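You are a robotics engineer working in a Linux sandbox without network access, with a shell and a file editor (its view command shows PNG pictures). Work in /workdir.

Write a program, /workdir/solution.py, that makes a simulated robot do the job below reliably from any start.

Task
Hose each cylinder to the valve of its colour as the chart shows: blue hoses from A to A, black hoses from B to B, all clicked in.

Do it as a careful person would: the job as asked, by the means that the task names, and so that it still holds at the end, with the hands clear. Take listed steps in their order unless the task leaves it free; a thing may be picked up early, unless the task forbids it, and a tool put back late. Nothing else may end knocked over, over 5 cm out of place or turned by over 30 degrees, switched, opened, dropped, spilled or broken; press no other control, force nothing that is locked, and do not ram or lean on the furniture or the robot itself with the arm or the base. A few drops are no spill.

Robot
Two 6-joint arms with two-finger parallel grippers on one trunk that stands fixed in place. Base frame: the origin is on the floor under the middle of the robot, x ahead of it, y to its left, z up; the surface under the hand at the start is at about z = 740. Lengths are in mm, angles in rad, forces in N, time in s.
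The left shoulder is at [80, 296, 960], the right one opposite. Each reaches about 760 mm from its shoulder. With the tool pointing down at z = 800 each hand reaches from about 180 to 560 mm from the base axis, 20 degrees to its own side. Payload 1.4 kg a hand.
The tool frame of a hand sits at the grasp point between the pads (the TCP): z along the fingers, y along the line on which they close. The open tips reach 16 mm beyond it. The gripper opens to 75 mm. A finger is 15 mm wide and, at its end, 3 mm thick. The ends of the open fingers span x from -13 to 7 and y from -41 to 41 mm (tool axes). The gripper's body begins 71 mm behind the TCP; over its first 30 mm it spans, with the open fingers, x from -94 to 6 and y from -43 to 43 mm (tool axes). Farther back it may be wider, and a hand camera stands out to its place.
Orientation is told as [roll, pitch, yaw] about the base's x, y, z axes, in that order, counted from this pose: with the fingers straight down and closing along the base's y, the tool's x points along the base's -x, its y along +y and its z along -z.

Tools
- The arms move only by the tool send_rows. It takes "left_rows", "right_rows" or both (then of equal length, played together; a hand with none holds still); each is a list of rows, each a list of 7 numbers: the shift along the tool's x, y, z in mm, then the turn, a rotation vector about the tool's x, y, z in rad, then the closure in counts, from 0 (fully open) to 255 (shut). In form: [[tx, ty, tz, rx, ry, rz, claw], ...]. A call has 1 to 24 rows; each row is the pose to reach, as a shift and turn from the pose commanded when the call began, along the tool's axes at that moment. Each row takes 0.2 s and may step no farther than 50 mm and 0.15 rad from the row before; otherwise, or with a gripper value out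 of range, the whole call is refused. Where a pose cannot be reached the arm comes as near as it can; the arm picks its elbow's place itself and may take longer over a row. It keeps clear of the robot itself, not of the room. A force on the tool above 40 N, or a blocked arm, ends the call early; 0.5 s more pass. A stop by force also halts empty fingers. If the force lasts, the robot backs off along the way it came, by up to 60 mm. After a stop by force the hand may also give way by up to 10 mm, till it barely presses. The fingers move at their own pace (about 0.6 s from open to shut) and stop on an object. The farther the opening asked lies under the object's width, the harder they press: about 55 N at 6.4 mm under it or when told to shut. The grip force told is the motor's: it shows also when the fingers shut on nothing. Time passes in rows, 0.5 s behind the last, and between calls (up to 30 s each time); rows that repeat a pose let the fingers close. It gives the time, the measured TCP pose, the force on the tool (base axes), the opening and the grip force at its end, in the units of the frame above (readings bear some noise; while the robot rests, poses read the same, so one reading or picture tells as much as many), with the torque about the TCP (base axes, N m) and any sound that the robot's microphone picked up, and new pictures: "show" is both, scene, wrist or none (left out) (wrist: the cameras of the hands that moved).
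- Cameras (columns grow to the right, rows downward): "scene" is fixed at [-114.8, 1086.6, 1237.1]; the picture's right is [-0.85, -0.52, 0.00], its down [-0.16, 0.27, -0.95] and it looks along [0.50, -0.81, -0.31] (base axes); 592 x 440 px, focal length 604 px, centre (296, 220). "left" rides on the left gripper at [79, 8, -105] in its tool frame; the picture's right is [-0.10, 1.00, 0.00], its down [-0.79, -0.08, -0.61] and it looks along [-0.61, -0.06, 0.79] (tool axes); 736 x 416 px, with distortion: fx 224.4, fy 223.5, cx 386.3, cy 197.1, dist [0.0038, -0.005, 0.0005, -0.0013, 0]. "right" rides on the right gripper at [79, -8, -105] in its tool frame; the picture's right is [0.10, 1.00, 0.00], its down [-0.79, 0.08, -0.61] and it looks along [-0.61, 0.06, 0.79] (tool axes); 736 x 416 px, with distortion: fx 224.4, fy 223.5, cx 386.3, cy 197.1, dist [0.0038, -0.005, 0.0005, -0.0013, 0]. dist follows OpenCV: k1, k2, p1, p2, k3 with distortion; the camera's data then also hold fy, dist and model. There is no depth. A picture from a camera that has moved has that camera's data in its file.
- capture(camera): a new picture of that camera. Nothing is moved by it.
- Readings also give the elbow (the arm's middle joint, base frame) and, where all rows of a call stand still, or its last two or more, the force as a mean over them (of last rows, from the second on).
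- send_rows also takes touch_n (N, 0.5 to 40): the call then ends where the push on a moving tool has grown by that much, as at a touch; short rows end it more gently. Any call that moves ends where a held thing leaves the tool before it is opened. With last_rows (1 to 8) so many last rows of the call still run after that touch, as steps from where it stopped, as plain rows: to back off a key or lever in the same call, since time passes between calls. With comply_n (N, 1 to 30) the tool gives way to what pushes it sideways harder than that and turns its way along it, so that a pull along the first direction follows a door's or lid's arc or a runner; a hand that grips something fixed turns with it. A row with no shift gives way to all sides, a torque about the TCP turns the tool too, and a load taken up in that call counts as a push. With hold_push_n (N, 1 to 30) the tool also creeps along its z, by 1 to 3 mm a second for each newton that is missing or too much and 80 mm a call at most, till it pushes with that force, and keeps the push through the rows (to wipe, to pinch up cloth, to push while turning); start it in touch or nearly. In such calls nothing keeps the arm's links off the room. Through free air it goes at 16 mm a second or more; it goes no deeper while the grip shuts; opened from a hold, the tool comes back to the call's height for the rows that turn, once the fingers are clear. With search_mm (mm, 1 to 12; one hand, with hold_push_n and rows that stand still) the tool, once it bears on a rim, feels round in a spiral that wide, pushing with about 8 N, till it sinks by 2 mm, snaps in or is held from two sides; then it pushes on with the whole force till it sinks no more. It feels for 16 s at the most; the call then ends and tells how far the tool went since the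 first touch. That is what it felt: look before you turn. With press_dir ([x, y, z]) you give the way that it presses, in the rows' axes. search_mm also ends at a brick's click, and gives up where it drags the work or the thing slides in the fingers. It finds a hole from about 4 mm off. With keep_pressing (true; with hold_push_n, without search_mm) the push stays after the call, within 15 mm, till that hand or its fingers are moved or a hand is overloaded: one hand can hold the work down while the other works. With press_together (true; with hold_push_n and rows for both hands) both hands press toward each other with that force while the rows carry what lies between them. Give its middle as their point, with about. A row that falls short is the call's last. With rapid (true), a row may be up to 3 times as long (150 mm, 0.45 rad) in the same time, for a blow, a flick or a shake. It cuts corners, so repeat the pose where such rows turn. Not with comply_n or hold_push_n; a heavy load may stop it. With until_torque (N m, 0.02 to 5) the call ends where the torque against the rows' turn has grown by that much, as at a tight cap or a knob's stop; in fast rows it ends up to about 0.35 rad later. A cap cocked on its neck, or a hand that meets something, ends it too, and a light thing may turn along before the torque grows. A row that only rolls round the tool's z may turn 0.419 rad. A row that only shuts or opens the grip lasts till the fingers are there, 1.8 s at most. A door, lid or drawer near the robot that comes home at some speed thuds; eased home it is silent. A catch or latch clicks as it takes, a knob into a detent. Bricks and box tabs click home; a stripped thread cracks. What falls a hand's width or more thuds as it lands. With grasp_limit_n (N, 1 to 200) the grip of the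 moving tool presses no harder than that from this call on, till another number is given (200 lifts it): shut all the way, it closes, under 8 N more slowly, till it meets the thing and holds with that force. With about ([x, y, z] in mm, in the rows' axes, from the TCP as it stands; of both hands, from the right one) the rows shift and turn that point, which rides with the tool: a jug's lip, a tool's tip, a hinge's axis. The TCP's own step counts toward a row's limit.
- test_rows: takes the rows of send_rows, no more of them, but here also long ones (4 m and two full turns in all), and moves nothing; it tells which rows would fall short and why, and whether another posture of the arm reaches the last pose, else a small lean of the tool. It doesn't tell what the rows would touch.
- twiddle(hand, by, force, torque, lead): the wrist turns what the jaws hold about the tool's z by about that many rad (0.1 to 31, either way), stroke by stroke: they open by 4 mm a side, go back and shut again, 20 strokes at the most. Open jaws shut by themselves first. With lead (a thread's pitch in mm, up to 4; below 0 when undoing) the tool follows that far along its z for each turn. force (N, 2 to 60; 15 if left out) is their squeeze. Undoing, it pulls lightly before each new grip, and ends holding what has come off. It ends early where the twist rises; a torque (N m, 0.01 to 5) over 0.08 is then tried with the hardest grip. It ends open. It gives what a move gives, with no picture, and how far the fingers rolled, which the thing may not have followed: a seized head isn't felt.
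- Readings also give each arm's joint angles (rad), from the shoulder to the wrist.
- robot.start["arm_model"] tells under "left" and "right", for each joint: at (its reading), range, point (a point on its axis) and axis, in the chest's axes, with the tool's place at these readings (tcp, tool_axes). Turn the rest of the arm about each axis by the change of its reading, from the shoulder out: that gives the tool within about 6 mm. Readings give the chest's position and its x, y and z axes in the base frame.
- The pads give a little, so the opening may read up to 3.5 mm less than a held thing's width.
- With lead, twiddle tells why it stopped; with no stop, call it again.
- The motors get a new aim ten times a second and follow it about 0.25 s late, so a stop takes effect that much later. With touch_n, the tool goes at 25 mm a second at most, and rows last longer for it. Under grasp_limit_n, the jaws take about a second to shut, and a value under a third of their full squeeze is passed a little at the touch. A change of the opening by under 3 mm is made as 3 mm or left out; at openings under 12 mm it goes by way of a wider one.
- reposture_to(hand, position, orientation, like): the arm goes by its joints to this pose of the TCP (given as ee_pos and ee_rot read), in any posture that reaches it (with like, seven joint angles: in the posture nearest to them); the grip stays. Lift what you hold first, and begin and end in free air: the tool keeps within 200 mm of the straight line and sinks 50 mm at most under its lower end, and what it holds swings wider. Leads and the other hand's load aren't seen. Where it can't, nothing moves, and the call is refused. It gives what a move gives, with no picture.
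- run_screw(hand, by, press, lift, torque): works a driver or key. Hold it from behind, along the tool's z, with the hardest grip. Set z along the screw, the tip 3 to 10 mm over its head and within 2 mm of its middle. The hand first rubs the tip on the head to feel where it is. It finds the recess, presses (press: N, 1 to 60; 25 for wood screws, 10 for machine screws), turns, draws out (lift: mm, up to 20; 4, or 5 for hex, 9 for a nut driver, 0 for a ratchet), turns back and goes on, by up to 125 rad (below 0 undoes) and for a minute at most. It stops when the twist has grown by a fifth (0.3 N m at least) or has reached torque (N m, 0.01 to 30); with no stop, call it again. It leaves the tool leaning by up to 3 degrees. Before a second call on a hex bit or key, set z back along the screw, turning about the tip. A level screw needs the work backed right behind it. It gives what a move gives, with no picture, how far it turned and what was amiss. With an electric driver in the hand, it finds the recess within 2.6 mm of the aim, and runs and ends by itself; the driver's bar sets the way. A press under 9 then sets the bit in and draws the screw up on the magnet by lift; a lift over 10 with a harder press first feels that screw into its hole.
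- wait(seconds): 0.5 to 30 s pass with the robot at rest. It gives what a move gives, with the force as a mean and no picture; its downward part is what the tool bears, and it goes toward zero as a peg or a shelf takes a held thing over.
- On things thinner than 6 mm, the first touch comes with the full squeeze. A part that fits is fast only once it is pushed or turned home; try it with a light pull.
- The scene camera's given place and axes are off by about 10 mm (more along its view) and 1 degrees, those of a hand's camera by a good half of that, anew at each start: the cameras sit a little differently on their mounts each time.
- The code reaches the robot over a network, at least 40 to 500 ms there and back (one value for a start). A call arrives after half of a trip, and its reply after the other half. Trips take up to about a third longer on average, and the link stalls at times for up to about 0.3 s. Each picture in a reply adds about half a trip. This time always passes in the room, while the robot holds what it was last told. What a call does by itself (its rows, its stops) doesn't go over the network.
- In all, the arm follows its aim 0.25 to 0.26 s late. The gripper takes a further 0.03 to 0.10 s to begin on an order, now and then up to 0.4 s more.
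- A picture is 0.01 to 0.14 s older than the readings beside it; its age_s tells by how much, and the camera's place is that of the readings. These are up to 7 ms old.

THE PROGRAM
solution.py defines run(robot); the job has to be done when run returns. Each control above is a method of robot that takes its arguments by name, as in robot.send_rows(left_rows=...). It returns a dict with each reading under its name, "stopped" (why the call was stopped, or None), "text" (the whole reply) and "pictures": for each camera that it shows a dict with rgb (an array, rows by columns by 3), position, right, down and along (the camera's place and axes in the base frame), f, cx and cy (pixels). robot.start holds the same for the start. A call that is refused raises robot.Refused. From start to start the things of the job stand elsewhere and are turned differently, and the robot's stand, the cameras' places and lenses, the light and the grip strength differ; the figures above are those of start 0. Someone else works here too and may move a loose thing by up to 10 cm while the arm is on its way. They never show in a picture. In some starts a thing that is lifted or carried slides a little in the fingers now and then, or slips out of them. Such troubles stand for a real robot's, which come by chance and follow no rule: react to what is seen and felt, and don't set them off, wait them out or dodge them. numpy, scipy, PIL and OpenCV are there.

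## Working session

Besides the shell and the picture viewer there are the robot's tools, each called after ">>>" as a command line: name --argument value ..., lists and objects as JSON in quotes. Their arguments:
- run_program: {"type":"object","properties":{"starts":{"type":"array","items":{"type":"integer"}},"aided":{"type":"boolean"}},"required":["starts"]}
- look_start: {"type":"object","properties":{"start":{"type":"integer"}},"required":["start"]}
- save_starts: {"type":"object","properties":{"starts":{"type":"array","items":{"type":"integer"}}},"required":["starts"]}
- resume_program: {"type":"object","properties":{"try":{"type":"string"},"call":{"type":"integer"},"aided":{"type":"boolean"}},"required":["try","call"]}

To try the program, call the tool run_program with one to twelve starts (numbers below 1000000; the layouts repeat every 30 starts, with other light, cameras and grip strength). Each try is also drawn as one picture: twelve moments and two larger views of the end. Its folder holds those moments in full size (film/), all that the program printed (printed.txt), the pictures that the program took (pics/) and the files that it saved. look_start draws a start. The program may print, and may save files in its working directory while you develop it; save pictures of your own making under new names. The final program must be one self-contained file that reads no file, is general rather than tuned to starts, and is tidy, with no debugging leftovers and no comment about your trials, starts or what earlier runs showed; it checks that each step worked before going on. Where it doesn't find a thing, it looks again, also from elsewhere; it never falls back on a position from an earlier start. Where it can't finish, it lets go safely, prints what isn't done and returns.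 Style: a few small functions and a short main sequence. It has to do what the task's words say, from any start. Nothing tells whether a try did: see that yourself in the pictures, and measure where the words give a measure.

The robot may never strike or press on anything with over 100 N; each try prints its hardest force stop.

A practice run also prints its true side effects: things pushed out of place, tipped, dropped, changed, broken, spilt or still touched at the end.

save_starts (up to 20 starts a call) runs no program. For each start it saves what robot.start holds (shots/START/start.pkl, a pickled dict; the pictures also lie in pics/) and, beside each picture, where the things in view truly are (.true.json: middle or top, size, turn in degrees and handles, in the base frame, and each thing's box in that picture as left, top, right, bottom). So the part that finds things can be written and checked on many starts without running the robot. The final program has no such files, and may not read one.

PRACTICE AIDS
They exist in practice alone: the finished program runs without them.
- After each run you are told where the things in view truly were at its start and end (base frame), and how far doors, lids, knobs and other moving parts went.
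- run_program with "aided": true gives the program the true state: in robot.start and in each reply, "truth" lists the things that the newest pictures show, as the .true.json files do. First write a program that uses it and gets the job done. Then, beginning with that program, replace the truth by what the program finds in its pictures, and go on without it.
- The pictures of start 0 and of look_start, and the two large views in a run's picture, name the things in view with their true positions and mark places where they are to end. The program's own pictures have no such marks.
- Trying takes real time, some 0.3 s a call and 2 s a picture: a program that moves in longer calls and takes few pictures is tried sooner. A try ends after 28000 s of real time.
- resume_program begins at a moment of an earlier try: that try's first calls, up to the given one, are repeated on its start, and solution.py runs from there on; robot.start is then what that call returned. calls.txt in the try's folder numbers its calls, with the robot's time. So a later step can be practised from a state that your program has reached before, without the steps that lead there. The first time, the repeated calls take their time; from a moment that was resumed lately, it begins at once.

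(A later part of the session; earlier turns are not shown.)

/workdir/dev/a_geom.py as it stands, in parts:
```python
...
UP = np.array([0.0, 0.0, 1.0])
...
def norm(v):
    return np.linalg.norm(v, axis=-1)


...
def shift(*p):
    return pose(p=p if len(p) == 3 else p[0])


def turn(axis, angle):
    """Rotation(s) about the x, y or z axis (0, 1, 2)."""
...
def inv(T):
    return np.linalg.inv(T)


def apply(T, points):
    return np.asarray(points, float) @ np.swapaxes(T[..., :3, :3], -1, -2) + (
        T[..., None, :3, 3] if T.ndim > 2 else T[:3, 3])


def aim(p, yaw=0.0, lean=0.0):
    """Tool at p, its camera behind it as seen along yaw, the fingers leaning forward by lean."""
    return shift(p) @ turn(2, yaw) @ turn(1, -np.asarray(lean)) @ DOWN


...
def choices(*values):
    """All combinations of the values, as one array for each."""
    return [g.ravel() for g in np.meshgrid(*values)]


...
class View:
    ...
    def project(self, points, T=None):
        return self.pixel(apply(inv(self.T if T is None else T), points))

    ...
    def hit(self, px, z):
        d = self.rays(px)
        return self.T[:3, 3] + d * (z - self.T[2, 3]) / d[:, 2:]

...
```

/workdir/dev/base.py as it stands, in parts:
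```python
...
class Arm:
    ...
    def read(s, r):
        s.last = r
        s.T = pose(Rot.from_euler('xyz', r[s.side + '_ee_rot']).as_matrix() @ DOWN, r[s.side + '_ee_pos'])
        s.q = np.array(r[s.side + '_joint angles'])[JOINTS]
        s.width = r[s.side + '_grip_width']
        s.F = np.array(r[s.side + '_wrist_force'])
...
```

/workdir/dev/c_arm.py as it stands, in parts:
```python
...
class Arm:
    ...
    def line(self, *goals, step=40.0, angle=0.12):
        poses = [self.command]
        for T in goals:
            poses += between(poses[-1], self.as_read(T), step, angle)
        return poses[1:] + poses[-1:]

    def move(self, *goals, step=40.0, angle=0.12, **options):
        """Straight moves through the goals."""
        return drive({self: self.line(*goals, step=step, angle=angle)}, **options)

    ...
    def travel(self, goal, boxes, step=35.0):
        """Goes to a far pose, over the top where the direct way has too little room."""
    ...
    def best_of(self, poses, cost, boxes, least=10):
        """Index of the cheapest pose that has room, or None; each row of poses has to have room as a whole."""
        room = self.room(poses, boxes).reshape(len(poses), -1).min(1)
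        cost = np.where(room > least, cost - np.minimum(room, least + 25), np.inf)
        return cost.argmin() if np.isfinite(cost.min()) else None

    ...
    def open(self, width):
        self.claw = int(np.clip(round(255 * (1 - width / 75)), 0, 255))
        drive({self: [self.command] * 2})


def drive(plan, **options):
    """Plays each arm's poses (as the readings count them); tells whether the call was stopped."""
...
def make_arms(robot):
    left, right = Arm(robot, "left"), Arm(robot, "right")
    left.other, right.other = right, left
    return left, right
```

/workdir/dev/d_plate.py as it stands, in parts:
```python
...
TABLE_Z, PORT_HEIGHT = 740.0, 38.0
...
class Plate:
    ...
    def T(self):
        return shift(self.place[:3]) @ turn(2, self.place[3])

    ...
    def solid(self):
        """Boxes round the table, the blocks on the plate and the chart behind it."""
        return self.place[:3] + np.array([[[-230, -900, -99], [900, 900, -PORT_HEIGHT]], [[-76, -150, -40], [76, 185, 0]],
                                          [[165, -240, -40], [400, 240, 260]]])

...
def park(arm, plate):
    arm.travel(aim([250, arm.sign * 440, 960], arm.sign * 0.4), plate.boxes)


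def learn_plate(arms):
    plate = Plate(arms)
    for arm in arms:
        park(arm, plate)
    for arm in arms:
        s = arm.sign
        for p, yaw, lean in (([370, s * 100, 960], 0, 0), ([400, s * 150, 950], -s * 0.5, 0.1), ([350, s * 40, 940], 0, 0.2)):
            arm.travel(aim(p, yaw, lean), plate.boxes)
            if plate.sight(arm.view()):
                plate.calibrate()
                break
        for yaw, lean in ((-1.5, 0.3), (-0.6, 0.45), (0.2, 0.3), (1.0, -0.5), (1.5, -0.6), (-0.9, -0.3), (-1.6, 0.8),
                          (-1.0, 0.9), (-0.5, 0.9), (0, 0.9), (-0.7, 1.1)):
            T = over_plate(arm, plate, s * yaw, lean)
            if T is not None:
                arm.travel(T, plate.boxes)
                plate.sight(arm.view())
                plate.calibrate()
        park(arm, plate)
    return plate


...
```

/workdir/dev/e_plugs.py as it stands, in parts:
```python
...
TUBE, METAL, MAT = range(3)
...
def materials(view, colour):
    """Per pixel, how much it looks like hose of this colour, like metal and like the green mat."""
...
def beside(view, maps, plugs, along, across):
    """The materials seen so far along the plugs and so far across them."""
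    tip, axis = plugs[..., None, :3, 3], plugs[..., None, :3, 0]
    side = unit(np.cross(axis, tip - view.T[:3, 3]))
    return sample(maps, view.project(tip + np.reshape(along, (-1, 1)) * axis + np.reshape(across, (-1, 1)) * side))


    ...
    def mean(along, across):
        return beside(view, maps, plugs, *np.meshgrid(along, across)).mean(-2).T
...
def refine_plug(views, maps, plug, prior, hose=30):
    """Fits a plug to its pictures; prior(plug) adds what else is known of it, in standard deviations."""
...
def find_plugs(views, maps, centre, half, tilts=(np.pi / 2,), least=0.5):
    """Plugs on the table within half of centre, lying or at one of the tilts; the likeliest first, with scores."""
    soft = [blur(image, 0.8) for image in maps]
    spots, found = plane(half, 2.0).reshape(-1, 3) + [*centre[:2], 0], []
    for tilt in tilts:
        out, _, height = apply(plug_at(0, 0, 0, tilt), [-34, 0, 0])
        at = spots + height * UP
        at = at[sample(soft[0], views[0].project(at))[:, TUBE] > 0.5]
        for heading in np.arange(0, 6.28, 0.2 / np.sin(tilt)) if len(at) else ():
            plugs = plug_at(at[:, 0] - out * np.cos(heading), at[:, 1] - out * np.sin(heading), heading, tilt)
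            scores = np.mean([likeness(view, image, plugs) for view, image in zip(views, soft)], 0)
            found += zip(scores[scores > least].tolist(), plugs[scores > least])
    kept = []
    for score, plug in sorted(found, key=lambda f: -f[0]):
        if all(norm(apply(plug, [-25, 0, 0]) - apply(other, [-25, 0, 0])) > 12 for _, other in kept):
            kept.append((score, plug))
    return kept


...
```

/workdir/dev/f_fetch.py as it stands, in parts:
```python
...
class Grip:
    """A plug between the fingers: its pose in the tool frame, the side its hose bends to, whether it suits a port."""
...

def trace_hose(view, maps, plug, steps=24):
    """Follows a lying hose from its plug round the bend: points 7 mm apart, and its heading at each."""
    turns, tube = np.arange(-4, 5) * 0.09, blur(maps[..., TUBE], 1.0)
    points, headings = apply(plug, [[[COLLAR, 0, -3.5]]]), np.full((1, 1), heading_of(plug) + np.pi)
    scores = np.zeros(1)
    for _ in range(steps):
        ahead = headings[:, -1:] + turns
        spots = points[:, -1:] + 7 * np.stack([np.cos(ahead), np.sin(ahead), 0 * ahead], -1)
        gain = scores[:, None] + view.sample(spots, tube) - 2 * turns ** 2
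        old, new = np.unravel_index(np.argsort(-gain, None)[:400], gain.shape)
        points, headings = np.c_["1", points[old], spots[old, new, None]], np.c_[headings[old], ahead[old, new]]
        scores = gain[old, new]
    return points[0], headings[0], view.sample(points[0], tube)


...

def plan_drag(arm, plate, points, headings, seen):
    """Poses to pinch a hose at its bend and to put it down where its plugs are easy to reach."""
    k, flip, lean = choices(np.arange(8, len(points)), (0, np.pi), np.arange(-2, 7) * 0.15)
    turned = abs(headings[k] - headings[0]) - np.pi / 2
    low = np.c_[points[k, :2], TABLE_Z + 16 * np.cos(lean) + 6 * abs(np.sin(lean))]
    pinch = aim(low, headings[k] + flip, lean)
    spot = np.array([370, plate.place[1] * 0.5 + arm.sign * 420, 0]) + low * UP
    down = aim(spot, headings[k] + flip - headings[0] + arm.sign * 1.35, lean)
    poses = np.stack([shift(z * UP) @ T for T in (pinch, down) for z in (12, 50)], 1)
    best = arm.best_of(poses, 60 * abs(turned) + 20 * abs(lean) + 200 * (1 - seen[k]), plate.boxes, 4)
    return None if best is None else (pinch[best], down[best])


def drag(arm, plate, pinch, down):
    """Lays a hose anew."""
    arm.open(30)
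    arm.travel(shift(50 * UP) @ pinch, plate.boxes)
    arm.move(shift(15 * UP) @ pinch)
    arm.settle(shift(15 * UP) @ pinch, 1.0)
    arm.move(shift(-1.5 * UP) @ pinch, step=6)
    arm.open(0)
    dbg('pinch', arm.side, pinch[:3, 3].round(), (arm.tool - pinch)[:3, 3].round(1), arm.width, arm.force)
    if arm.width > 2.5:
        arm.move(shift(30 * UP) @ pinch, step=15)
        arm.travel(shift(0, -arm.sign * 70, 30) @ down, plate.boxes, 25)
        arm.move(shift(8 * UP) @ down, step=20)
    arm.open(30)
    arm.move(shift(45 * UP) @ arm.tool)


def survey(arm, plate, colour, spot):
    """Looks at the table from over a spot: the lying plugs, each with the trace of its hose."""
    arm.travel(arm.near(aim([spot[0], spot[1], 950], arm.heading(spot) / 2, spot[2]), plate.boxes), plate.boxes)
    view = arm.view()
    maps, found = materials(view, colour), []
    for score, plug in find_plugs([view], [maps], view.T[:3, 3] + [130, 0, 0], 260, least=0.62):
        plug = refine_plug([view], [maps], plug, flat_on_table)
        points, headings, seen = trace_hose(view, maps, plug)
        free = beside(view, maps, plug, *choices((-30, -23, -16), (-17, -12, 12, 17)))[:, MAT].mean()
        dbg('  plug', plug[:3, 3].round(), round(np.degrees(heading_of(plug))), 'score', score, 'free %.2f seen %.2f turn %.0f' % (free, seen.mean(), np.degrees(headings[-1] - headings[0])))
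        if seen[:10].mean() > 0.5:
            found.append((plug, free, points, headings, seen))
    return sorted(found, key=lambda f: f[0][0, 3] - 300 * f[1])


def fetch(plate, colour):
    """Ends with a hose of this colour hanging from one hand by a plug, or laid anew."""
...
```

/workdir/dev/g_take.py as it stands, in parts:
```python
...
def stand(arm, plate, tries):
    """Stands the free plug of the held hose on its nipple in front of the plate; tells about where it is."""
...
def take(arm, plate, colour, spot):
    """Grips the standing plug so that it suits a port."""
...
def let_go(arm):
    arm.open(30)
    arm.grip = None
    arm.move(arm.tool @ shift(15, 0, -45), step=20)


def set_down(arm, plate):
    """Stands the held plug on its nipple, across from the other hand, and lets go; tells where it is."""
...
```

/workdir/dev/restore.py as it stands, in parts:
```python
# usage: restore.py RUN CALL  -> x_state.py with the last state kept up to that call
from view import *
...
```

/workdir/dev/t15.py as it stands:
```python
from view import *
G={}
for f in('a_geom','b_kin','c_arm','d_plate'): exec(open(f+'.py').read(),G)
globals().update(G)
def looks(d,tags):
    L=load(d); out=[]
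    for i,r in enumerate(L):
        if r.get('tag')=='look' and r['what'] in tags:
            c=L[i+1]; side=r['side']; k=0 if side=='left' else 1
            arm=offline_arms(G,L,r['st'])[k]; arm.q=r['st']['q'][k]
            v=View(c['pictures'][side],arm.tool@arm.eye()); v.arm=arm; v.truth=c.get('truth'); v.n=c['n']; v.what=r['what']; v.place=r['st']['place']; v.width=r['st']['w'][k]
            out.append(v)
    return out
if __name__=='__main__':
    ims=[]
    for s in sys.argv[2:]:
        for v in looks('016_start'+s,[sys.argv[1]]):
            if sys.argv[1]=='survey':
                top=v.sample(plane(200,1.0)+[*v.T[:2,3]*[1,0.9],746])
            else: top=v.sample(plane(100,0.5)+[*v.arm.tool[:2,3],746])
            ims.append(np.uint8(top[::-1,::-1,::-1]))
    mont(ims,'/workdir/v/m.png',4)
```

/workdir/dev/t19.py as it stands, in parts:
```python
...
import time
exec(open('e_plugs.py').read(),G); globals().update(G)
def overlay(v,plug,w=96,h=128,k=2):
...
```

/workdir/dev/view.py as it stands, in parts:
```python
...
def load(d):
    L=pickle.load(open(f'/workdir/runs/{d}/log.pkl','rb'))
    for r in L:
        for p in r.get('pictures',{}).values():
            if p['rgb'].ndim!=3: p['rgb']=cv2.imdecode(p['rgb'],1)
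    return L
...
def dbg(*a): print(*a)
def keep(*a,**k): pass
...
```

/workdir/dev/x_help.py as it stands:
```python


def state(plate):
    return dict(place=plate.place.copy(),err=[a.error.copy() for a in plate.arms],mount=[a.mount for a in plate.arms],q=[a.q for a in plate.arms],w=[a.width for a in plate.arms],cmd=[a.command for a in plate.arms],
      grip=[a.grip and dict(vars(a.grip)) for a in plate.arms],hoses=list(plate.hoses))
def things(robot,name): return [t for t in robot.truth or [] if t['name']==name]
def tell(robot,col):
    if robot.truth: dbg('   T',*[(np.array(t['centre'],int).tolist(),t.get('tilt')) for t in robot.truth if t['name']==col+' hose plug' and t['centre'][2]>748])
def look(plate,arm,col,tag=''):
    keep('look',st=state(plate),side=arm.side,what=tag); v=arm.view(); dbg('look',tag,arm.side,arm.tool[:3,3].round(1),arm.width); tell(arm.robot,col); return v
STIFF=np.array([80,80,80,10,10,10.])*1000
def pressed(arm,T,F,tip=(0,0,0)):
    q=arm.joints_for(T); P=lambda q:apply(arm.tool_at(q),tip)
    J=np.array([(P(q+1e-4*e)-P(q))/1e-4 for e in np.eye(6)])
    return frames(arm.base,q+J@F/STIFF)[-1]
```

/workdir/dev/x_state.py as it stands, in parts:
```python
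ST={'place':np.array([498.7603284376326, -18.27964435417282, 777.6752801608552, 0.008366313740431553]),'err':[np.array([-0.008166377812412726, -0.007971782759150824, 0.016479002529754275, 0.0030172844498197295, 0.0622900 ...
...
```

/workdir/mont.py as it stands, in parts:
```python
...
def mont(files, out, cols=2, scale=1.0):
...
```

View /workdir/start0/pics/000_scene.png

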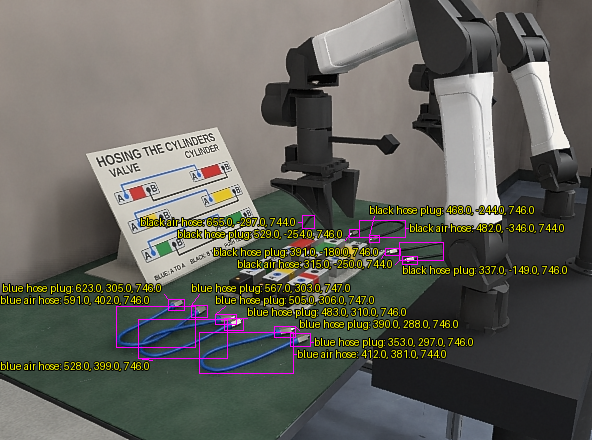

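```bash
cd /workdir/dev; cat > t22.py <<'E'
from t19 import *
for f in('f_fetch','g_take'): exec(open(f+'.py').read(),G)
globals().update(G)
ims=[]
for s in sys.argv[1:]:
    for v in looks('028_start'+s,['survey']):
        col='blue' if v.arm.side=='left' else 'black'
        t0=time.process_time(); maps=materials(v,col)
        F=find_plugs([v],[maps],v.T[:3,3]+[0,0,0],260,least=0.5); t1=time.process_time()
        TR=[t for t in v.truth if t['name']==col+' hose plug']
        im=np.ascontiguousarray(np.uint8(v.rgb)[...,::-1]); o=[]
        for sc,p in F:
            p=refine_plug([v],[maps],p,flat_on_table); pts,hs,seen=trace_hose(v,maps,p)
            d=min([norm((apply(p,[-19,0,0])-t['centre'])[:2]) for t in TR] or [99])
            free = beside(v, maps, p, *choices((-30, -23, -16), (-17, -12, 12, 17)))[:, MAT].mean()
            o.append('%.2f/d%.0f/f%.2f/s%.2f/t%.0f'%(sc,d,free,seen.mean(),np.degrees(hs[-1]-hs[0])))
            for q in v.project(np.r_[pts,[p[:3,3]]]): cv2.circle(im,(int(q[0]),int(q[1])),1,(0,0,255),-1)
        print(s,col,len(TR),'%.1fs %.1fs'%(t1-t0,time.process_time()-t1),*o); ims.append(im)
mont(ims[:4],'/workdir/v/m.png',2)
E
python3 t22.py 32 36 39 43 47 57
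```

```text
32 blue 6 0.4s 1.7s 0.98/d14/f1.00/s0.70/t26 0.97/d14/f1.00/s0.75/t0 0.93/d11/f1.00/s0.98/t-77 0.92/d13/f1.00/s0.96/t77 0.91/d13/f1.00/s0.67/t21 0.89/d12/f1.00/s0.67/t-5 0.66/d15/f1.00/s0.96/t77 0.65/d14/f1.00/s0.71/t26 0.64/d14/f1.00/s0.73/t15 0.61/d11/f1.00/s0.98/t-77 0.60/d15/f1.00/s0.63/t0 0.58/d17/f1.00/s0.63/t-5 0.56/d162/f0.11/s0.73/t10 0.56/d66/f1.00/s0.43/t-10 0.55/d164/f0.00/s0.76/t21 0.55/d93/f1.00/s0.27/t-5 0.54/d150/f0.17/s0.66/t5 0.54/d152/f0.33/s0.67/t5 0.54/d78/f1.00/s0.28/t0 0.53/d78/f1.00/s0.35/t-10 0.53/d111/f1.00/s0.43/t10 0.52/d133/f1.00/s0.56/t21 0.52/d97/f1.00/s0.35/t10 0.52/d88/f1.00/s0.31/t5 0.52/d100/f1.00/s0.38/t5 0.51/d46/f1.00/s0.43/t0 0.51/d166/f0.00/s0.76/t5 0.50/d83/f1.00/s0.28/t21 0.50/d92/f1.00/s0.20/t-5 0.50/d89/f1.00/s0.98/t180 0.50/d140/f1.00/s0.61/t21
32 blue 6 0.3s 1.7s 0.96/d16/f1.00/s0.71/t5 0.94/d11/f1.00/s0.97/t-77 0.93/d12/f1.00/s0.94/t67 0.93/d13/f1.00/s0.71/t-5 0.92/d15/f1.00/s0.74/t-5 0.91/d15/f1.00/s0.67/t0 0.66/d16/f1.00/s0.71/t15 0.64/d17/f1.00/s0.74/t-10 0.63/d11/f1.00/s0.97/t-77 0.62/d12/f1.00/s0.94/t67 0.61/d18/f1.00/s0.66/t15 0.61/d17/f1.00/s0.67/t-5 0.56/d171/f0.00/s0.75/t-5 0.55/d168/f0.09/s0.76/t10 0.55/d161/f0.00/s0.71/t5 0.54/d157/f0.17/s0.68/t5 0.54/d71/f1.00/s0.43/t-10 0.53/d85/f1.00/s0.27/t15 0.53/d98/f1.00/s0.96/t180 0.52/d102/f1.00/s0.36/t10 0.52/d85/f1.00/s0.35/t-5 0.52/d61/f1.00/s0.39/t5 0.52/d99/f1.00/s0.35/t-5 0.51/d144/f1.00/s0.61/t5 0.51/d46/f1.00/s0.55/t-5 0.51/d113/f1.00/s0.43/t0 0.51/d85/f0.99/s0.96/t180 0.51/d129/f1.00/s0.53/t5 0.51/d126/f1.00/s0.50/t5 0.51/d72/f0.99/s0.96/t180 0.51/d135/f1.00/s0.55/t0 0.51/d83/f1.00/s0.27/t-5 0.50/d40/f1.00/s0.95/t129 0.50/d139/f1.00/s0.57/t10
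32 black 6 0.6s 0.4s 0.86/d4/f1.00/s0.37/t0 0.84/d2/f1.00/s0.48/t10 0.83/d3/f1.00/s0.56/t26 0.83/d2/f1.00/s0.61/t-67 0.81/d6/f0.99/s0.67/t83 0.66/d7/f0.64/s0.63/t-83 0.59/d4/f1.00/s0.37/t5 0.56/d2/f1.00/s0.48/t10 0.55/d2/f1.00/s0.60/t-67 0.53/d3/f1.00/s0.56/t26 0.51/d7/f0.99/s0.67/t83
32 black 6 0.3s 0.3s 0.89/d5/f0.98/s0.71/t77 0.83/d4/f1.00/s0.69/t-72 0.82/d6/f0.97/s0.66/t77 0.82/d1/f1.00/s0.39/t0 0.81/d1/f1.00/s0.48/t10 0.69/d7/f0.65/s0.58/t-83 0.58/d5/f0.98/s0.71/t77 0.57/d1/f1.00/s0.39/t0 0.55/d1/f1.00/s0.48/t10 0.54/d4/f1.00/s0.69/t-77
36 blue 6 0.3s 0.8s 0.93/d14/f1.00/s0.98/t77 0.93/d12/f1.00/s0.97/t-26 0.93/d15/f1.00/s0.67/t-5 0.90/d12/f1.00/s0.98/t-77 0.88/d13/f1.00/s0.98/t77 0.72/d16/f0.87/s0.24/t-5 0.67/d15/f0.84/s0.72/t15 0.64/d14/f1.00/s0.67/t-5 0.61/d11/f1.00/s0.97/t-26 0.61/d13/f1.00/s0.99/t83 0.61/d13/f1.00/s0.98/t88 0.59/d14/f1.00/s0.98/t-88 0.55/d144/f0.15/s0.69/t21 0.55/d27/f0.97/s0.23/t0 0.53/d154/f0.00/s0.93/t5 0.52/d154/f0.00/s0.71/t5 0.51/d66/f1.00/s0.31/t-26 0.51/d51/f1.00/s0.99/t180 0.50/d27/f1.00/s0.99/t180 0.50/d108/f1.00/s0.54/t36 0.50/d79/f1.00/s0.98/t-180
36 blue 6 0.3s 0.6s 0.92/d12/f1.00/s0.97/t-77 0.91/d13/f1.00/s0.98/t77 0.91/d12/f1.00/s0.97/t77 0.90/d14/f1.00/s0.67/t-5 0.89/d11/f1.00/s0.98/t-21 0.67/d16/f0.84/s0.25/t-5 0.64/d13/f1.00/s0.97/t83 0.64/d15/f0.77/s0.72/t15 0.63/d11/f1.00/s0.98/t88 0.63/d13/f1.00/s0.97/t-77 0.62/d14/f1.00/s0.63/t-5 0.59/d9/f1.00/s0.98/t-21 0.56/d146/f0.17/s0.69/t-10 0.53/d28/f0.91/s0.22/t5 0.52/d155/f0.00/s0.71/t5 0.52/d156/f0.00/s0.94/t10 0.51/d98/f1.00/s0.46/t26 0.51/d88/f1.00/s0.98/t-180 0.50/d132/f0.97/s0.74/t10 0.50/d120/f1.00/s0.63/t5
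36 black 4 0.8s 0.4s 0.88/d16/f1.00/s0.64/t-15 0.87/d13/f1.00/s0.77/t77 0.86/d15/f1.00/s0.72/t36 0.85/d14/f1.00/s0.83/t-77 0.81/d104/f1.00/s0.38/t0 0.63/d14/f1.00/s0.72/t36 0.59/d15/f1.00/s0.64/t-10 0.59/d13/f1.00/s0.83/t-77 0.56/d12/f1.00/s0.77/t77 0.56/d128/f0.42/s0.69/t15 0.52/d105/f1.00/s0.38/t-5 0.51/d123/f0.50/s1.00/t15 0.50/d51/f0.41/s0.97/t-10
36 black 4 0.4s 0.4s 0.89/d16/f1.00/s0.72/t-72 0.89/d17/f1.00/s0.71/t52 0.86/d15/f1.00/s0.72/t88 0.84/d18/f1.00/s0.64/t-31 0.83/d161/f1.00/s0.43/t5 0.76/d107/f1.00/s0.40/t0 0.63/d17/f1.00/s0.71/t52 0.58/d16/f1.00/s0.72/t-72 0.57/d18/f1.00/s0.64/t-31 0.56/d14/f1.00/s0.73/t88 0.54/d156/f0.50/s0.69/t10 0.52/d161/f1.00/s0.42/t5 0.51/d108/f1.00/s0.37/t0 0.50/d113/f0.37/s1.00/t41 0.50/d187/f0.20/s0.66/t5
39 blue 6 0.3s 0.9s 0.91/d13/f1.00/s0.99/t-83 0.89/d10/f1.00/s0.97/t-77 0.88/d11/f1.00/s0.97/t72 0.86/d12/f1.00/s0.97/t72 0.83/d11/f1.00/s0.96/t-77 0.63/d12/f1.00/s0.97/t-83 0.61/d13/f1.00/s0.98/t77 0.61/d15/f1.00/s0.98/t-88 0.60/d16/f1.00/s0.97/t88 0.56/d113/f1.00/s0.44/t21 0.55/d45/f1.00/s0.98/t-144 0.55/d141/f1.00/s0.60/t10 0.55/d119/f1.00/s0.47/t15 0.54/d16/f1.00/s0.96/t-93 0.53/d105/f1.00/s0.40/t15 0.53/d82/f1.00/s0.27/t15 0.52/d125/f1.00/s0.51/t15 0.52/d58/f1.00/s0.98/t-160 0.52/d105/f1.00/s0.99/t-180 0.52/d65/f1.00/s0.98/t-175 0.51/d110/f1.00/s0.98/t-180 0.51/d117/f1.00/s0.99/t-180 0.50/d124/f1.00/s0.50/t5 0.50/d147/f1.00/s0.65/t10
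39 blue 6 0.4s 1.0s 0.94/d16/f1.00/s0.98/t72 0.92/d14/f1.00/s0.97/t-77 0.87/d11/f0.99/s0.95/t-77 0.87/d12/f1.00/s0.95/t83 0.84/d14/f1.00/s0.95/t72 0.78/d13/f1.00/s0.95/t-77 0.66/d16/f1.00/s0.98/t77 0.60/d15/f1.00/s0.97/t-83 0.59/d12/f0.98/s0.96/t-77 0.58/d18/f1.00/s0.94/t83 0.55/d139/f1.00/s0.56/t0 0.55/d109/f1.00/s0.39/t10 0.54/d99/f1.00/s0.34/t10 0.53/d58/f1.00/s0.96/t-165 0.53/d125/f1.00/s0.49/t15 0.53/d146/f1.00/s0.61/t-10 0.53/d14/f0.99/s0.95/t88 0.53/d17/f1.00/s0.95/t-88 0.53/d78/f1.00/s0.96/t-175 0.52/d108/f1.00/s0.39/t15 0.52/d83/f1.00/s0.98/t180 0.52/d137/f1.00/s0.55/t10 0.52/d82/f1.00/s0.25/t10 0.51/d116/f1.00/s0.99/t-180 0.51/d116/f1.00/s0.96/t-180 0.51/d134/f1.00/s0.55/t0 0.51/d125/f1.00/s0.48/t5 0.51/d119/f1.00/s0.47/t5 0.51/d51/f1.00/s0.98/t-150 0.50/d96/f1.00/s0.33/t10
39 black 4 0.9s 0.2s 0.83/d4/f1.00/s0.68/t-77 0.78/d0/f1.00/s0.36/t-10 0.78/d2/f1.00/s0.70/t88 0.73/d2/f1.00/s0.71/t175 0.53/d14/f0.67/s0.42/t-186 0.51/d118/f0.50/s0.93/t57
39 black 4 0.4s 0.3s 0.86/d170/f1.00/s0.54/t-26 0.83/d109/f1.00/s0.51/t26 0.78/d3/f1.00/s0.35/t-10 0.78/d3/f1.00/s0.61/t-77 0.78/d3/f1.00/s0.72/t83 0.69/d2/f0.97/s0.72/t170 0.56/d4/f0.94/s0.23/t10 0.55/d216/f0.50/s0.56/t67 0.53/d171/f1.00/s0.55/t-15 0.52/d138/f0.44/s1.00/t21 0.50/d4/f1.00/s0.35/t0
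43 blue 6 0.3s 1.1s 0.98/d8/f1.00/s0.98/t-77 0.98/d7/f1.00/s0.67/t0 0.93/d5/f1.00/s0.71/t-5 0.88/d6/f1.00/s0.94/t-77 0.87/d6/f1.00/s0.95/t72 0.65/d7/f1.00/s0.67/t0 0.65/d8/f1.00/s0.98/t-77 0.64/d4/f1.00/s0.71/t-5 0.61/d6/f1.00/s0.96/t83 0.59/d9/f1.00/s0.94/t-88 0.55/d142/f0.11/s0.70/t15 0.55/d155/f0.00/s0.75/t5 0.53/d68/f1.00/s0.27/t15 0.52/d84/f1.00/s0.36/t15 0.52/d48/f0.99/s0.98/t-170 0.52/d50/f1.00/s0.99/t-180 0.52/d66/f1.00/s0.33/t21 0.51/d115/f1.00/s0.52/t15 0.51/d102/f1.00/s0.47/t15 0.51/d47/f1.00/s0.43/t-5 0.51/d52/f1.00/s0.97/t175 0.50/d35/f1.00/s0.98/t-155 0.50/d23/f1.00/s0.58/t15 0.50/d64/f0.99/s0.97/t180
43 blue 6 0.3s 1.0s 0.96/d9/f1.00/s0.98/t72 0.91/d4/f0.99/s0.92/t-77 0.91/d6/f1.00/s0.97/t-77 0.90/d6/f1.00/s0.74/t10 0.88/d4/f0.99/s0.91/t77 0.87/d3/f1.00/s0.77/t-10 0.64/d8/f1.00/s0.98/t72 0.62/d2/f1.00/s0.70/t10 0.62/d5/f1.00/s0.91/t83 0.60/d4/f1.00/s0.97/t-83 0.59/d5/f1.00/s0.73/t-10 0.59/d3/f0.99/s0.93/t-83 0.56/d157/f0.00/s0.78/t-10 0.54/d95/f1.00/s0.93/t-186 0.53/d90/f1.00/s0.42/t10 0.52/d170/f0.00/s0.79/t10 0.52/d31/f1.00/s0.92/t134 0.51/d94/f1.00/s0.36/t-5 0.51/d53/f0.99/s0.93/t175 0.51/d42/f1.00/s0.93/t-155 0.51/d82/f1.00/s0.93/t-180 0.50/d52/f0.99/s0.98/t-175 0.50/d101/f1.00/s0.44/t0 0.50/d77/f1.00/s0.98/t180 0.50/d24/f1.00/s0.62/t-10 0.50/d68/f1.00/s0.93/t180 0.50/d84/f1.00/s0.24/t10
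43 black 4 1.0s 0.3s 0.85/d23/f1.00/s0.38/t5 0.84/d21/f1.00/s0.74/t83 0.84/d21/f1.00/s0.42/t0 0.84/d21/f1.00/s0.83/t-77 0.61/d20/f1.00/s0.83/t-77 0.57/d21/f1.00/s0.42/t0 0.56/d20/f1.00/s0.74/t77 0.55/d134/f0.50/s0.89/t36 0.54/d23/f1.00/s0.38/t5
43 black 4 0.4s 0.4s 0.91/d23/f1.00/s0.73/t88 0.87/d182/f1.00/s0.68/t-57 0.83/d24/f0.98/s0.69/t-72 0.81/d121/f1.00/s0.59/t21 0.81/d24/f1.00/s0.43/t5 0.77/d26/f1.00/s0.38/t0 0.58/d182/f1.00/s0.69/t-46 0.57/d122/f1.00/s0.59/t15 0.57/d138/f0.32/s0.57/t41 0.57/d23/f1.00/s0.73/t88 0.56/d24/f0.98/s0.70/t-72 0.55/d110/f0.50/s1.00/t36 0.53/d23/f1.00/s0.43/t0 0.53/d25/f1.00/s0.38/t5
47 blue 6 0.3s 0.9s 0.92/d17/f1.00/s0.86/t41 0.90/d17/f1.00/s0.86/t-36 0.88/d17/f0.99/s0.95/t-77 0.87/d18/f1.00/s0.98/t77 0.62/d17/f1.00/s0.86/t41 0.61/d21/f0.98/s0.96/t-88 0.59/d17/f1.00/s0.86/t-46 0.58/d23/f1.00/s0.98/t88 0.57/d178/f0.17/s0.89/t-15 0.56/d173/f0.00/s0.90/t31 0.53/d92/f1.00/s0.31/t-57 0.53/d76/f1.00/s0.47/t36 0.51/d139/f1.00/s0.61/t10 0.51/d98/f1.00/s0.33/t0 0.51/d76/f1.00/s0.98/t180 0.51/d37/f1.00/s0.71/t41 0.51/d133/f1.00/s0.54/t5 0.51/d158/f0.42/s0.82/t21 0.50/d63/f1.00/s0.26/t5 0.50/d77/f1.00/s0.39/t-41 0.50/d89/f1.00/s0.39/t36
47 blue 6 0.4s 2.1s 0.96/d22/f0.99/s0.70/t26 0.94/d21/f0.98/s0.67/t-5 0.91/d19/f1.00/s0.97/t-77 0.87/d19/f1.00/s0.94/t-77 0.87/d19/f1.00/s0.97/t72 0.86/d19/f0.99/s0.93/t67 0.64/d21/f1.00/s0.67/t-5 0.63/d18/f1.00/s0.94/t-72 0.62/d22/f0.99/s0.70/t31 0.60/d26/f0.99/s0.93/t83 0.60/d20/f0.99/s0.97/t-83 0.58/d23/f1.00/s0.97/t83 0.56/d154/f0.07/s0.67/t21 0.55/d134/f1.00/s0.49/t0 0.54/d159/f0.04/s0.70/t-5 0.54/d121/f1.00/s0.94/t-180 0.53/d185/f0.14/s0.96/t57 0.53/d165/f0.00/s0.70/t5 0.53/d71/f1.00/s0.94/t175 0.53/d116/f1.00/s0.46/t5 0.52/d142/f1.00/s0.52/t0 0.52/d98/f1.00/s0.98/t-180 0.51/d78/f1.00/s0.27/t-5 0.51/d128/f0.99/s0.53/t15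 0.51/d116/f1.00/s0.95/t180 0.51/d80/f1.00/s0.98/t180 0.51/d65/f1.00/s0.24/t0 0.51/d99/f1.00/s0.30/t0 0.51/d132/f1.00/s0.55/t5 0.51/d117/f1.00/s0.41/t5 0.51/d136/f1.00/s0.58/t10 0.51/d90/f1.00/s0.31/t5 0.51/d125/f1.00/s0.44/t0 0.51/d61/f1.00/s0.39/t-5 0.51/d48/f1.00/s0.98/t150 0.51/d81/f1.00/s0.98/t-186 0.51/d92/f1.00/s0.26/t0 0.50/d111/f1.00/s0.36/t0 0.50/d36/f0.99/s0.55/t-5 0.50/d62/f1.00/s0.98/t170 0.50/d44/f0.99/s0.51/t5 0.50/d180/f0.18/s0.96/t-46
57 blue 6 0.3s 1.4s 0.99/d14/f1.00/s0.67/t0 0.97/d14/f1.00/s0.63/t-5 0.93/d13/f1.00/s0.67/t5 0.92/d12/f1.00/s0.90/t-88 0.90/d13/f1.00/s0.90/t113 0.89/d13/f1.00/s0.87/t0 0.66/d14/f1.00/s0.63/t-5 0.65/d15/f1.00/s0.83/t0 0.64/d14/f1.00/s0.67/t0 0.64/d14/f1.00/s0.82/t-31 0.61/d14/f1.00/s0.90/t124 0.61/d14/f1.00/s0.67/t10 0.56/d88/f1.00/s0.31/t5 0.56/d145/f0.00/s0.63/t21 0.55/d154/f0.11/s0.68/t15 0.55/d176/f0.08/s0.89/t26 0.55/d71/f1.00/s0.27/t-5 0.53/d102/f1.00/s0.39/t15 0.53/d84/f1.00/s0.19/t-5 0.52/d34/f1.00/s0.47/t-5 0.52/d50/f1.00/s0.39/t-5 0.52/d72/f1.00/s0.22/t15 0.52/d74/f1.00/s0.24/t10 0.51/d115/f1.00/s0.47/t10 0.51/d172/f0.25/s0.83/t21 0.50/d61/f1.00/s0.55/t-31 0.50/d77/f1.00/s0.91/t-165
57 blue 6 0.3s 1.6s 0.97/d15/f1.00/s0.67/t0 0.93/d13/f1.00/s0.98/t-72 0.93/d14/f1.00/s0.63/t0 0.90/d14/f1.00/s0.75/t-15 0.88/d14/f1.00/s0.69/t31 0.87/d14/f1.00/s0.90/t-10 0.63/d16/f1.00/s0.67/t0 0.63/d17/f1.00/s0.62/t-21 0.61/d13/f1.00/s0.98/t-72 0.59/d18/f1.00/s0.86/t5 0.58/d15/f1.00/s0.71/t-5 0.57/d17/f1.00/s0.66/t5 0.55/d150/f0.00/s0.66/t15 0.55/d144/f0.67/s0.61/t10 0.54/d161/f0.11/s0.70/t-5 0.53/d180/f0.08/s0.81/t-36 0.53/d75/f1.00/s0.98/t-165 0.53/d163/f0.00/s0.68/t10 0.53/d138/f1.00/s0.58/t0 0.52/d125/f1.00/s0.50/t5 0.52/d97/f1.00/s0.35/t5 0.52/d60/f0.73/s0.25/t5 0.51/d81/f1.00/s0.24/t-5 0.51/d77/f1.00/s0.23/t5 0.51/d89/f1.00/s0.99/t-165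 0.51/d149/f0.99/s0.65/t5 0.51/d88/f1.00/s0.29/t5 0.51/d102/f1.00/s0.39/t5 0.51/d94/f1.00/s0.34/t0 0.50/d125/f1.00/s0.51/t5 0.50/d102/f1.00/s0.37/t10 0.50/d126/f1.00/s0.51/t5 0.50/d42/f1.00/s0.98/t-139
57 black 4 0.9s 0.4s 0.94/d118/f1.00/s0.83/t93 0.91/d8/f0.99/s0.84/t83 0.89/d6/f1.00/s0.88/t-72 0.88/d7/f1.00/s0.81/t-83 0.87/d5/f1.00/s0.81/t83 0.61/d5/f1.00/s0.80/t77 0.61/d118/f1.00/s0.83/t88 0.60/d8/f0.99/s0.83/t83 0.59/d6/f1.00/s0.80/t-77 0.57/d5/f1.00/s0.88/t-72 0.53/d110/f0.42/s0.80/t10 0.52/d217/f0.12/s0.82/t21 0.51/d163/f0.17/s0.81/t113
57 black 4 0.4s 0.4s 0.94/d7/f0.98/s0.83/t83 0.90/d121/f1.00/s0.81/t83 0.90/d5/f1.00/s0.79/t77 0.88/d5/f1.00/s0.80/t-72 0.87/d6/f1.00/s0.77/t-83 0.87/d182/f1.00/s0.86/t-72 0.63/d6/f0.99/s0.83/t83 0.58/d121/f1.00/s0.80/t83 0.58/d5/f1.00/s0.80/t-77 0.57/d182/f1.00/s0.87/t-72 0.57/d5/f1.00/s0.79/t72 0.54/d164/f0.40/s0.79/t108 0.53/d5/f1.00/s0.75/t-72 0.50/d222/f0.37/s0.80/t41
```

View /workdir/v/m.png

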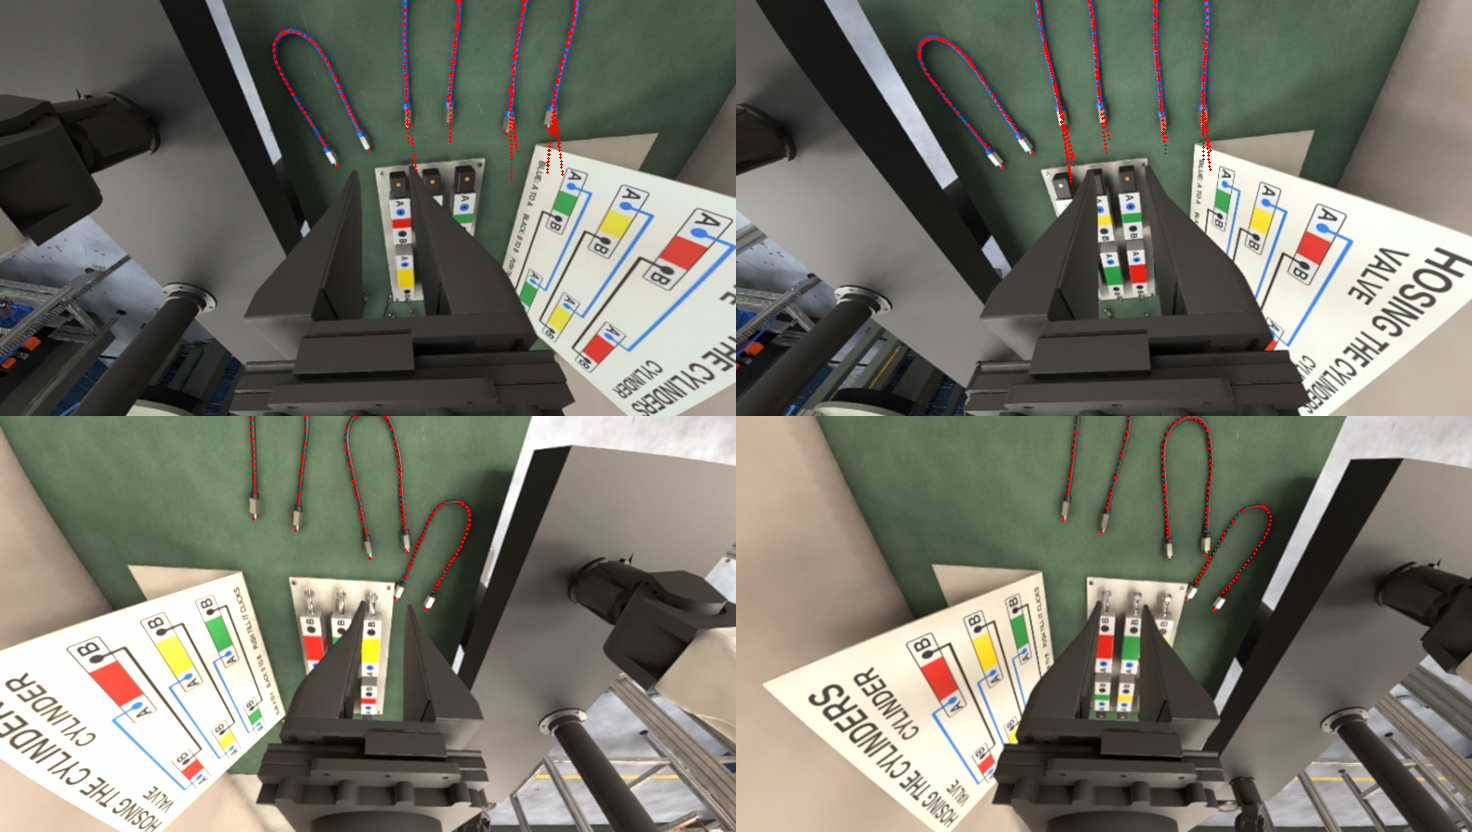

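```bash
cd /workdir/dev; cat > t23.py <<'E'
import json,glob,numpy as np
for s in range(30):
    T={}
    for f in glob.glob(f'/workdir/shots/{s}/pics/*.true.json'):
        for t in json.load(open(f))['things']: T[(t['name'],tuple(t['centre']))]=t
    H=[t for t in T.values() if 'air' in t['name']]
    P=[t for t in T.values() if 'plug' in t['name']]
    o=[]
    for h in H:
        C=np.array(h['corners'])
        if C[:,0].max()>650: o.append('%s c%s corners %s'%(h['name'][:4],np.array(h['centre'],int)[:2].tolist(),C[:,:2].astype(int).tolist()))
    if o: print(s,*o)
    if s==15: print(H[0])
E
python3 t23.py | cut -c1-330
```

```text
0 blac c[655, -297] corners [[652, -361], [696, -348], [660, -210], [601, -229]]
3 blac c[614, -383] corners [[624, -447], [661, -310], [601, -297], [580, -437]]
4 blac c[725, -294] corners [[709, -356], [754, -352], [747, -210], [686, -216]]
5 blac c[675, -245] corners [[652, -304], [698, -306], [707, -163], [645, -163]]
8 blue c[623, 399] corners [[625, 312], [664, 448], [622, 464], [567, 333]]
9 blue c[619, 297] corners [[605, 211], [666, 223], [629, 360], [584, 352]] blac c[632, -377] corners [[649, -440], [671, -299], [609, -292], [604, -434]]
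12 blue c[602, 499] corners [[606, 412], [663, 436], [598, 562], [556, 546]]
13 blac c[706, -311] corners [[704, -375], [748, -361], [709, -224], [650, -244]]
15 blue c[727, 305] corners [[708, 220], [778, 343], [741, 369], [656, 254]] blac c[674, -324] corners [[687, -386], [726, -363], [657, -238], [604, -271]]
{'name': 'blue air hose', 'centre': [390.0, 271.0, 744.0], 'corners': [[399.0, 184.0, 746.0], [426.0, 323.0, 743.0], [383.0, 336.0, 743.0], [339.0, 201.0, 746.0]], 'top_z': 746.0, 'box': [370, 104, 473, 163]}
17 blue c[683, 391] corners [[702, 306], [712, 447], [668, 455], [640, 315]]
19 blac c[709, -385] corners [[699, -448], [744, -440], [723, -299], [662, -311]]
21 blue c[667, 488] corners [[690, 404], [695, 545], [650, 551], [628, 410]]
23 blue c[686, 190] corners [[696, 99], [712, 251], [678, 259], [639, 124]] blac c[729, -327] corners [[740, -390], [780, -367], [713, -241], [660, -273]]
25 blac c[592, -405] corners [[577, -469], [662, -355], [612, -318], [542, -448]]
28 blac c[611, -243] corners [[607, -308], [674, -181], [618, -158], [566, -290]]
29 blue c[595, 354] corners [[594, 266], [652, 287], [596, 417], [553, 403]]
```

```bash
cd /workdir/dev; cat > t24.py <<'E'
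from t19 import *
V=looks('028_start32',['survey']); P=V[0].place; print(P)
for i,px in((0,(537,145)),(1,(460,144)),(2,(243,156)),(3,(308,156)),(1,(576,130)),(3,(172,144)),(0,(657,131)),(2,(128,149))):
    print(i,px,(V[i].hit([px],740)[0]-P[:3]).round())
for z in (900,930,960,990): print(z,(V[3].hit([(26,267)],z)[0]-P[:3]).round())
E
python3 t24.py
```

```text
[396.819 -19.525 777.968   0.015]
0 (537, 145) [172. 212. -38.]
1 (460, 144) [172. 215. -38.]
2 (243, 156) [ 171. -209.  -38.]
3 (308, 156) [ 171. -212.  -38.]
1 (576, 130) [358. 221. -38.]
3 (172, 144) [ 403. -215.  -38.]
0 (657, 131) [357. 221. -38.]
2 (128, 149) [ 361. -207.  -38.]
900 [551. -71. 122.]
930 [ 484. -112.  152.]
960 [ 418. -152.  182.]
990 [ 351. -193.  212.]
```

```bash
cd /workdir/dev; python3 - <<'E'
import re
s=open('d_plate.py').read()
s=s.replace("""[[165, -240, -40], [400, 240, 260]]])""","""[[168, -218, -40], [400, 218, 60]], [[205, -218, 60], [400, 218, 260]]])""")
open('d_plate.py','w').write(s)
s=open('e_plugs.py').read()
s=s.replace("""        if all(norm(apply(plug, [-25, 0, 0]) - apply(other, [-25, 0, 0])) > 12 for _, other in kept):""",
"""        if all(norm((apply(inv(other) @ plug, [-30, 0, 0]) + [30, 0, 0]) / [26, 11, 11]) > 1 for _, other in kept):""")
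open('e_plugs.py','w').write(s)
s=open('f_fetch.py').read()
s=s.replace("steps=24","steps=32")
a=s.index('def plan_drag'); b=s.index('def drag(')
s=s[:a]+'''def plan_drag(arm, plate, points, headings, seen):
    """Poses to pinch a lying hose and to put it down where its plugs are easy to reach."""
    k, flip, lean, final = choices(np.arange(2, len(points), 2), (0, np.pi), np.arange(-2, 6) * 0.15, (1.35, 0.9, 1.8))
    low = np.c_[points[k, :2], TABLE_Z + 16 * np.cos(lean) + 6 * abs(np.sin(lean))]
    pinch = aim(low, headings[k] + flip, lean)
    spot = [380, plate.place[1] * 0.6 + arm.sign * 390, 0]
    down = shift(spot) @ turn(2, arm.sign * final - headings[0]) @ shift(-points.mean(0) * [1, 1, 0]) @ pinch
    poses = np.stack([shift(z * UP) @ T for T in (pinch, down) for z in (12, 40)], 1)
    cost = 2 * abs(k - 24) + 20 * abs(lean) + 30 * abs(final - 1.35) + 200 * (seen[k] < 0.4)
    best = arm.best_of(poses, cost, plate.boxes, 4)
    return None if best is None or cost[best] > 200 else (pinch[best], down[best])


'''+s[b:]
s=s.replace("least=0.62):","least=0.66):").replace("""    arm.travel(shift(50 * UP) @ pinch, plate.boxes)
    arm.move(shift(15""","""    arm.travel(shift(40 * UP) @ pinch, plate.boxes)
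    arm.move(shift(15""")
open('f_fetch.py','w').write(s)
s=open('restore.py').read()
s=s.replace("    return plate","    for a,g in zip(arms,ST.get('grip',[])): a.grip=g and Grip(**g)\n    plate.hoses=ST.get('hoses',[])\n    return plate")
open('restore.py','w').write(s)
E
cat > e22.py <<'E'
def run(robot):
    L,R=arms=make_arms(robot)
    plate=learn_plate(arms)
    keep('cal',st=state(plate)); dbg('plate',plate.place,plate.rms,len(plate.sightings))
    for col in ('blue','black'):
      try:
        for _ in range(3):
            fetch(plate,col)
            if L.grip or R.grip: break
        P=L if L.grip else R; Q=P.other
        keep('picked',st=state(plate)); dbg('PICKED',P.side,P.grip.bend)
        spot=stand(P,plate,0); keep('stood',st=state(plate)); dbg('STOOD',spot)
        take(Q,plate,col,spot); keep('took',st=state(plate)); dbg('TOOK',np.degrees(Q.grip.slant))
        spot=set_down(P,plate); keep('setdown',st=state(plate)); dbg('SETDOWN',spot)
        take(P,plate,col,spot); keep('took2',st=state(plate)); dbg('TOOK2',np.degrees(P.grip.slant))
        x=plate.place[0]-155
        drive({a:a.line(shift(0,0,60)@a.tool,shift([x,a.sign*70,830]-apply(aim([0,0,0],-a.sign*1.57,a.grip.slant),a.grip.plug[:3,3]))@aim([0,0,0],-a.sign*1.57,a.grip.slant),step=15) for a in arms})
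        for a in arms: look(plate,a,col,'both')
      except Mishap as m: dbg('MISHAP',m)
      hold=[a for a in arms if a.grip]
      if len(hold)==2: let_go(hold.pop(col=='blue'))
      for a in arms:
        if not a.grip: park(a,plate)
      for P in hold:
        s=P.sign; P.move(shift(0,0,150)@P.tool,step=20)
        P.travel(aim([330,s*470,960],s*0.5,0),plate.boxes,20); P.move(aim([330,s*560,780],s*0.5,0),step=20); let_go(P); park(P,plate)
E
./build.sh a_geom.py b_kin.py c_arm.py d_plate.py e_plugs.py f_fetch.py g_take.py x_help.py e22.py
```

```text
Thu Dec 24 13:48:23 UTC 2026
```

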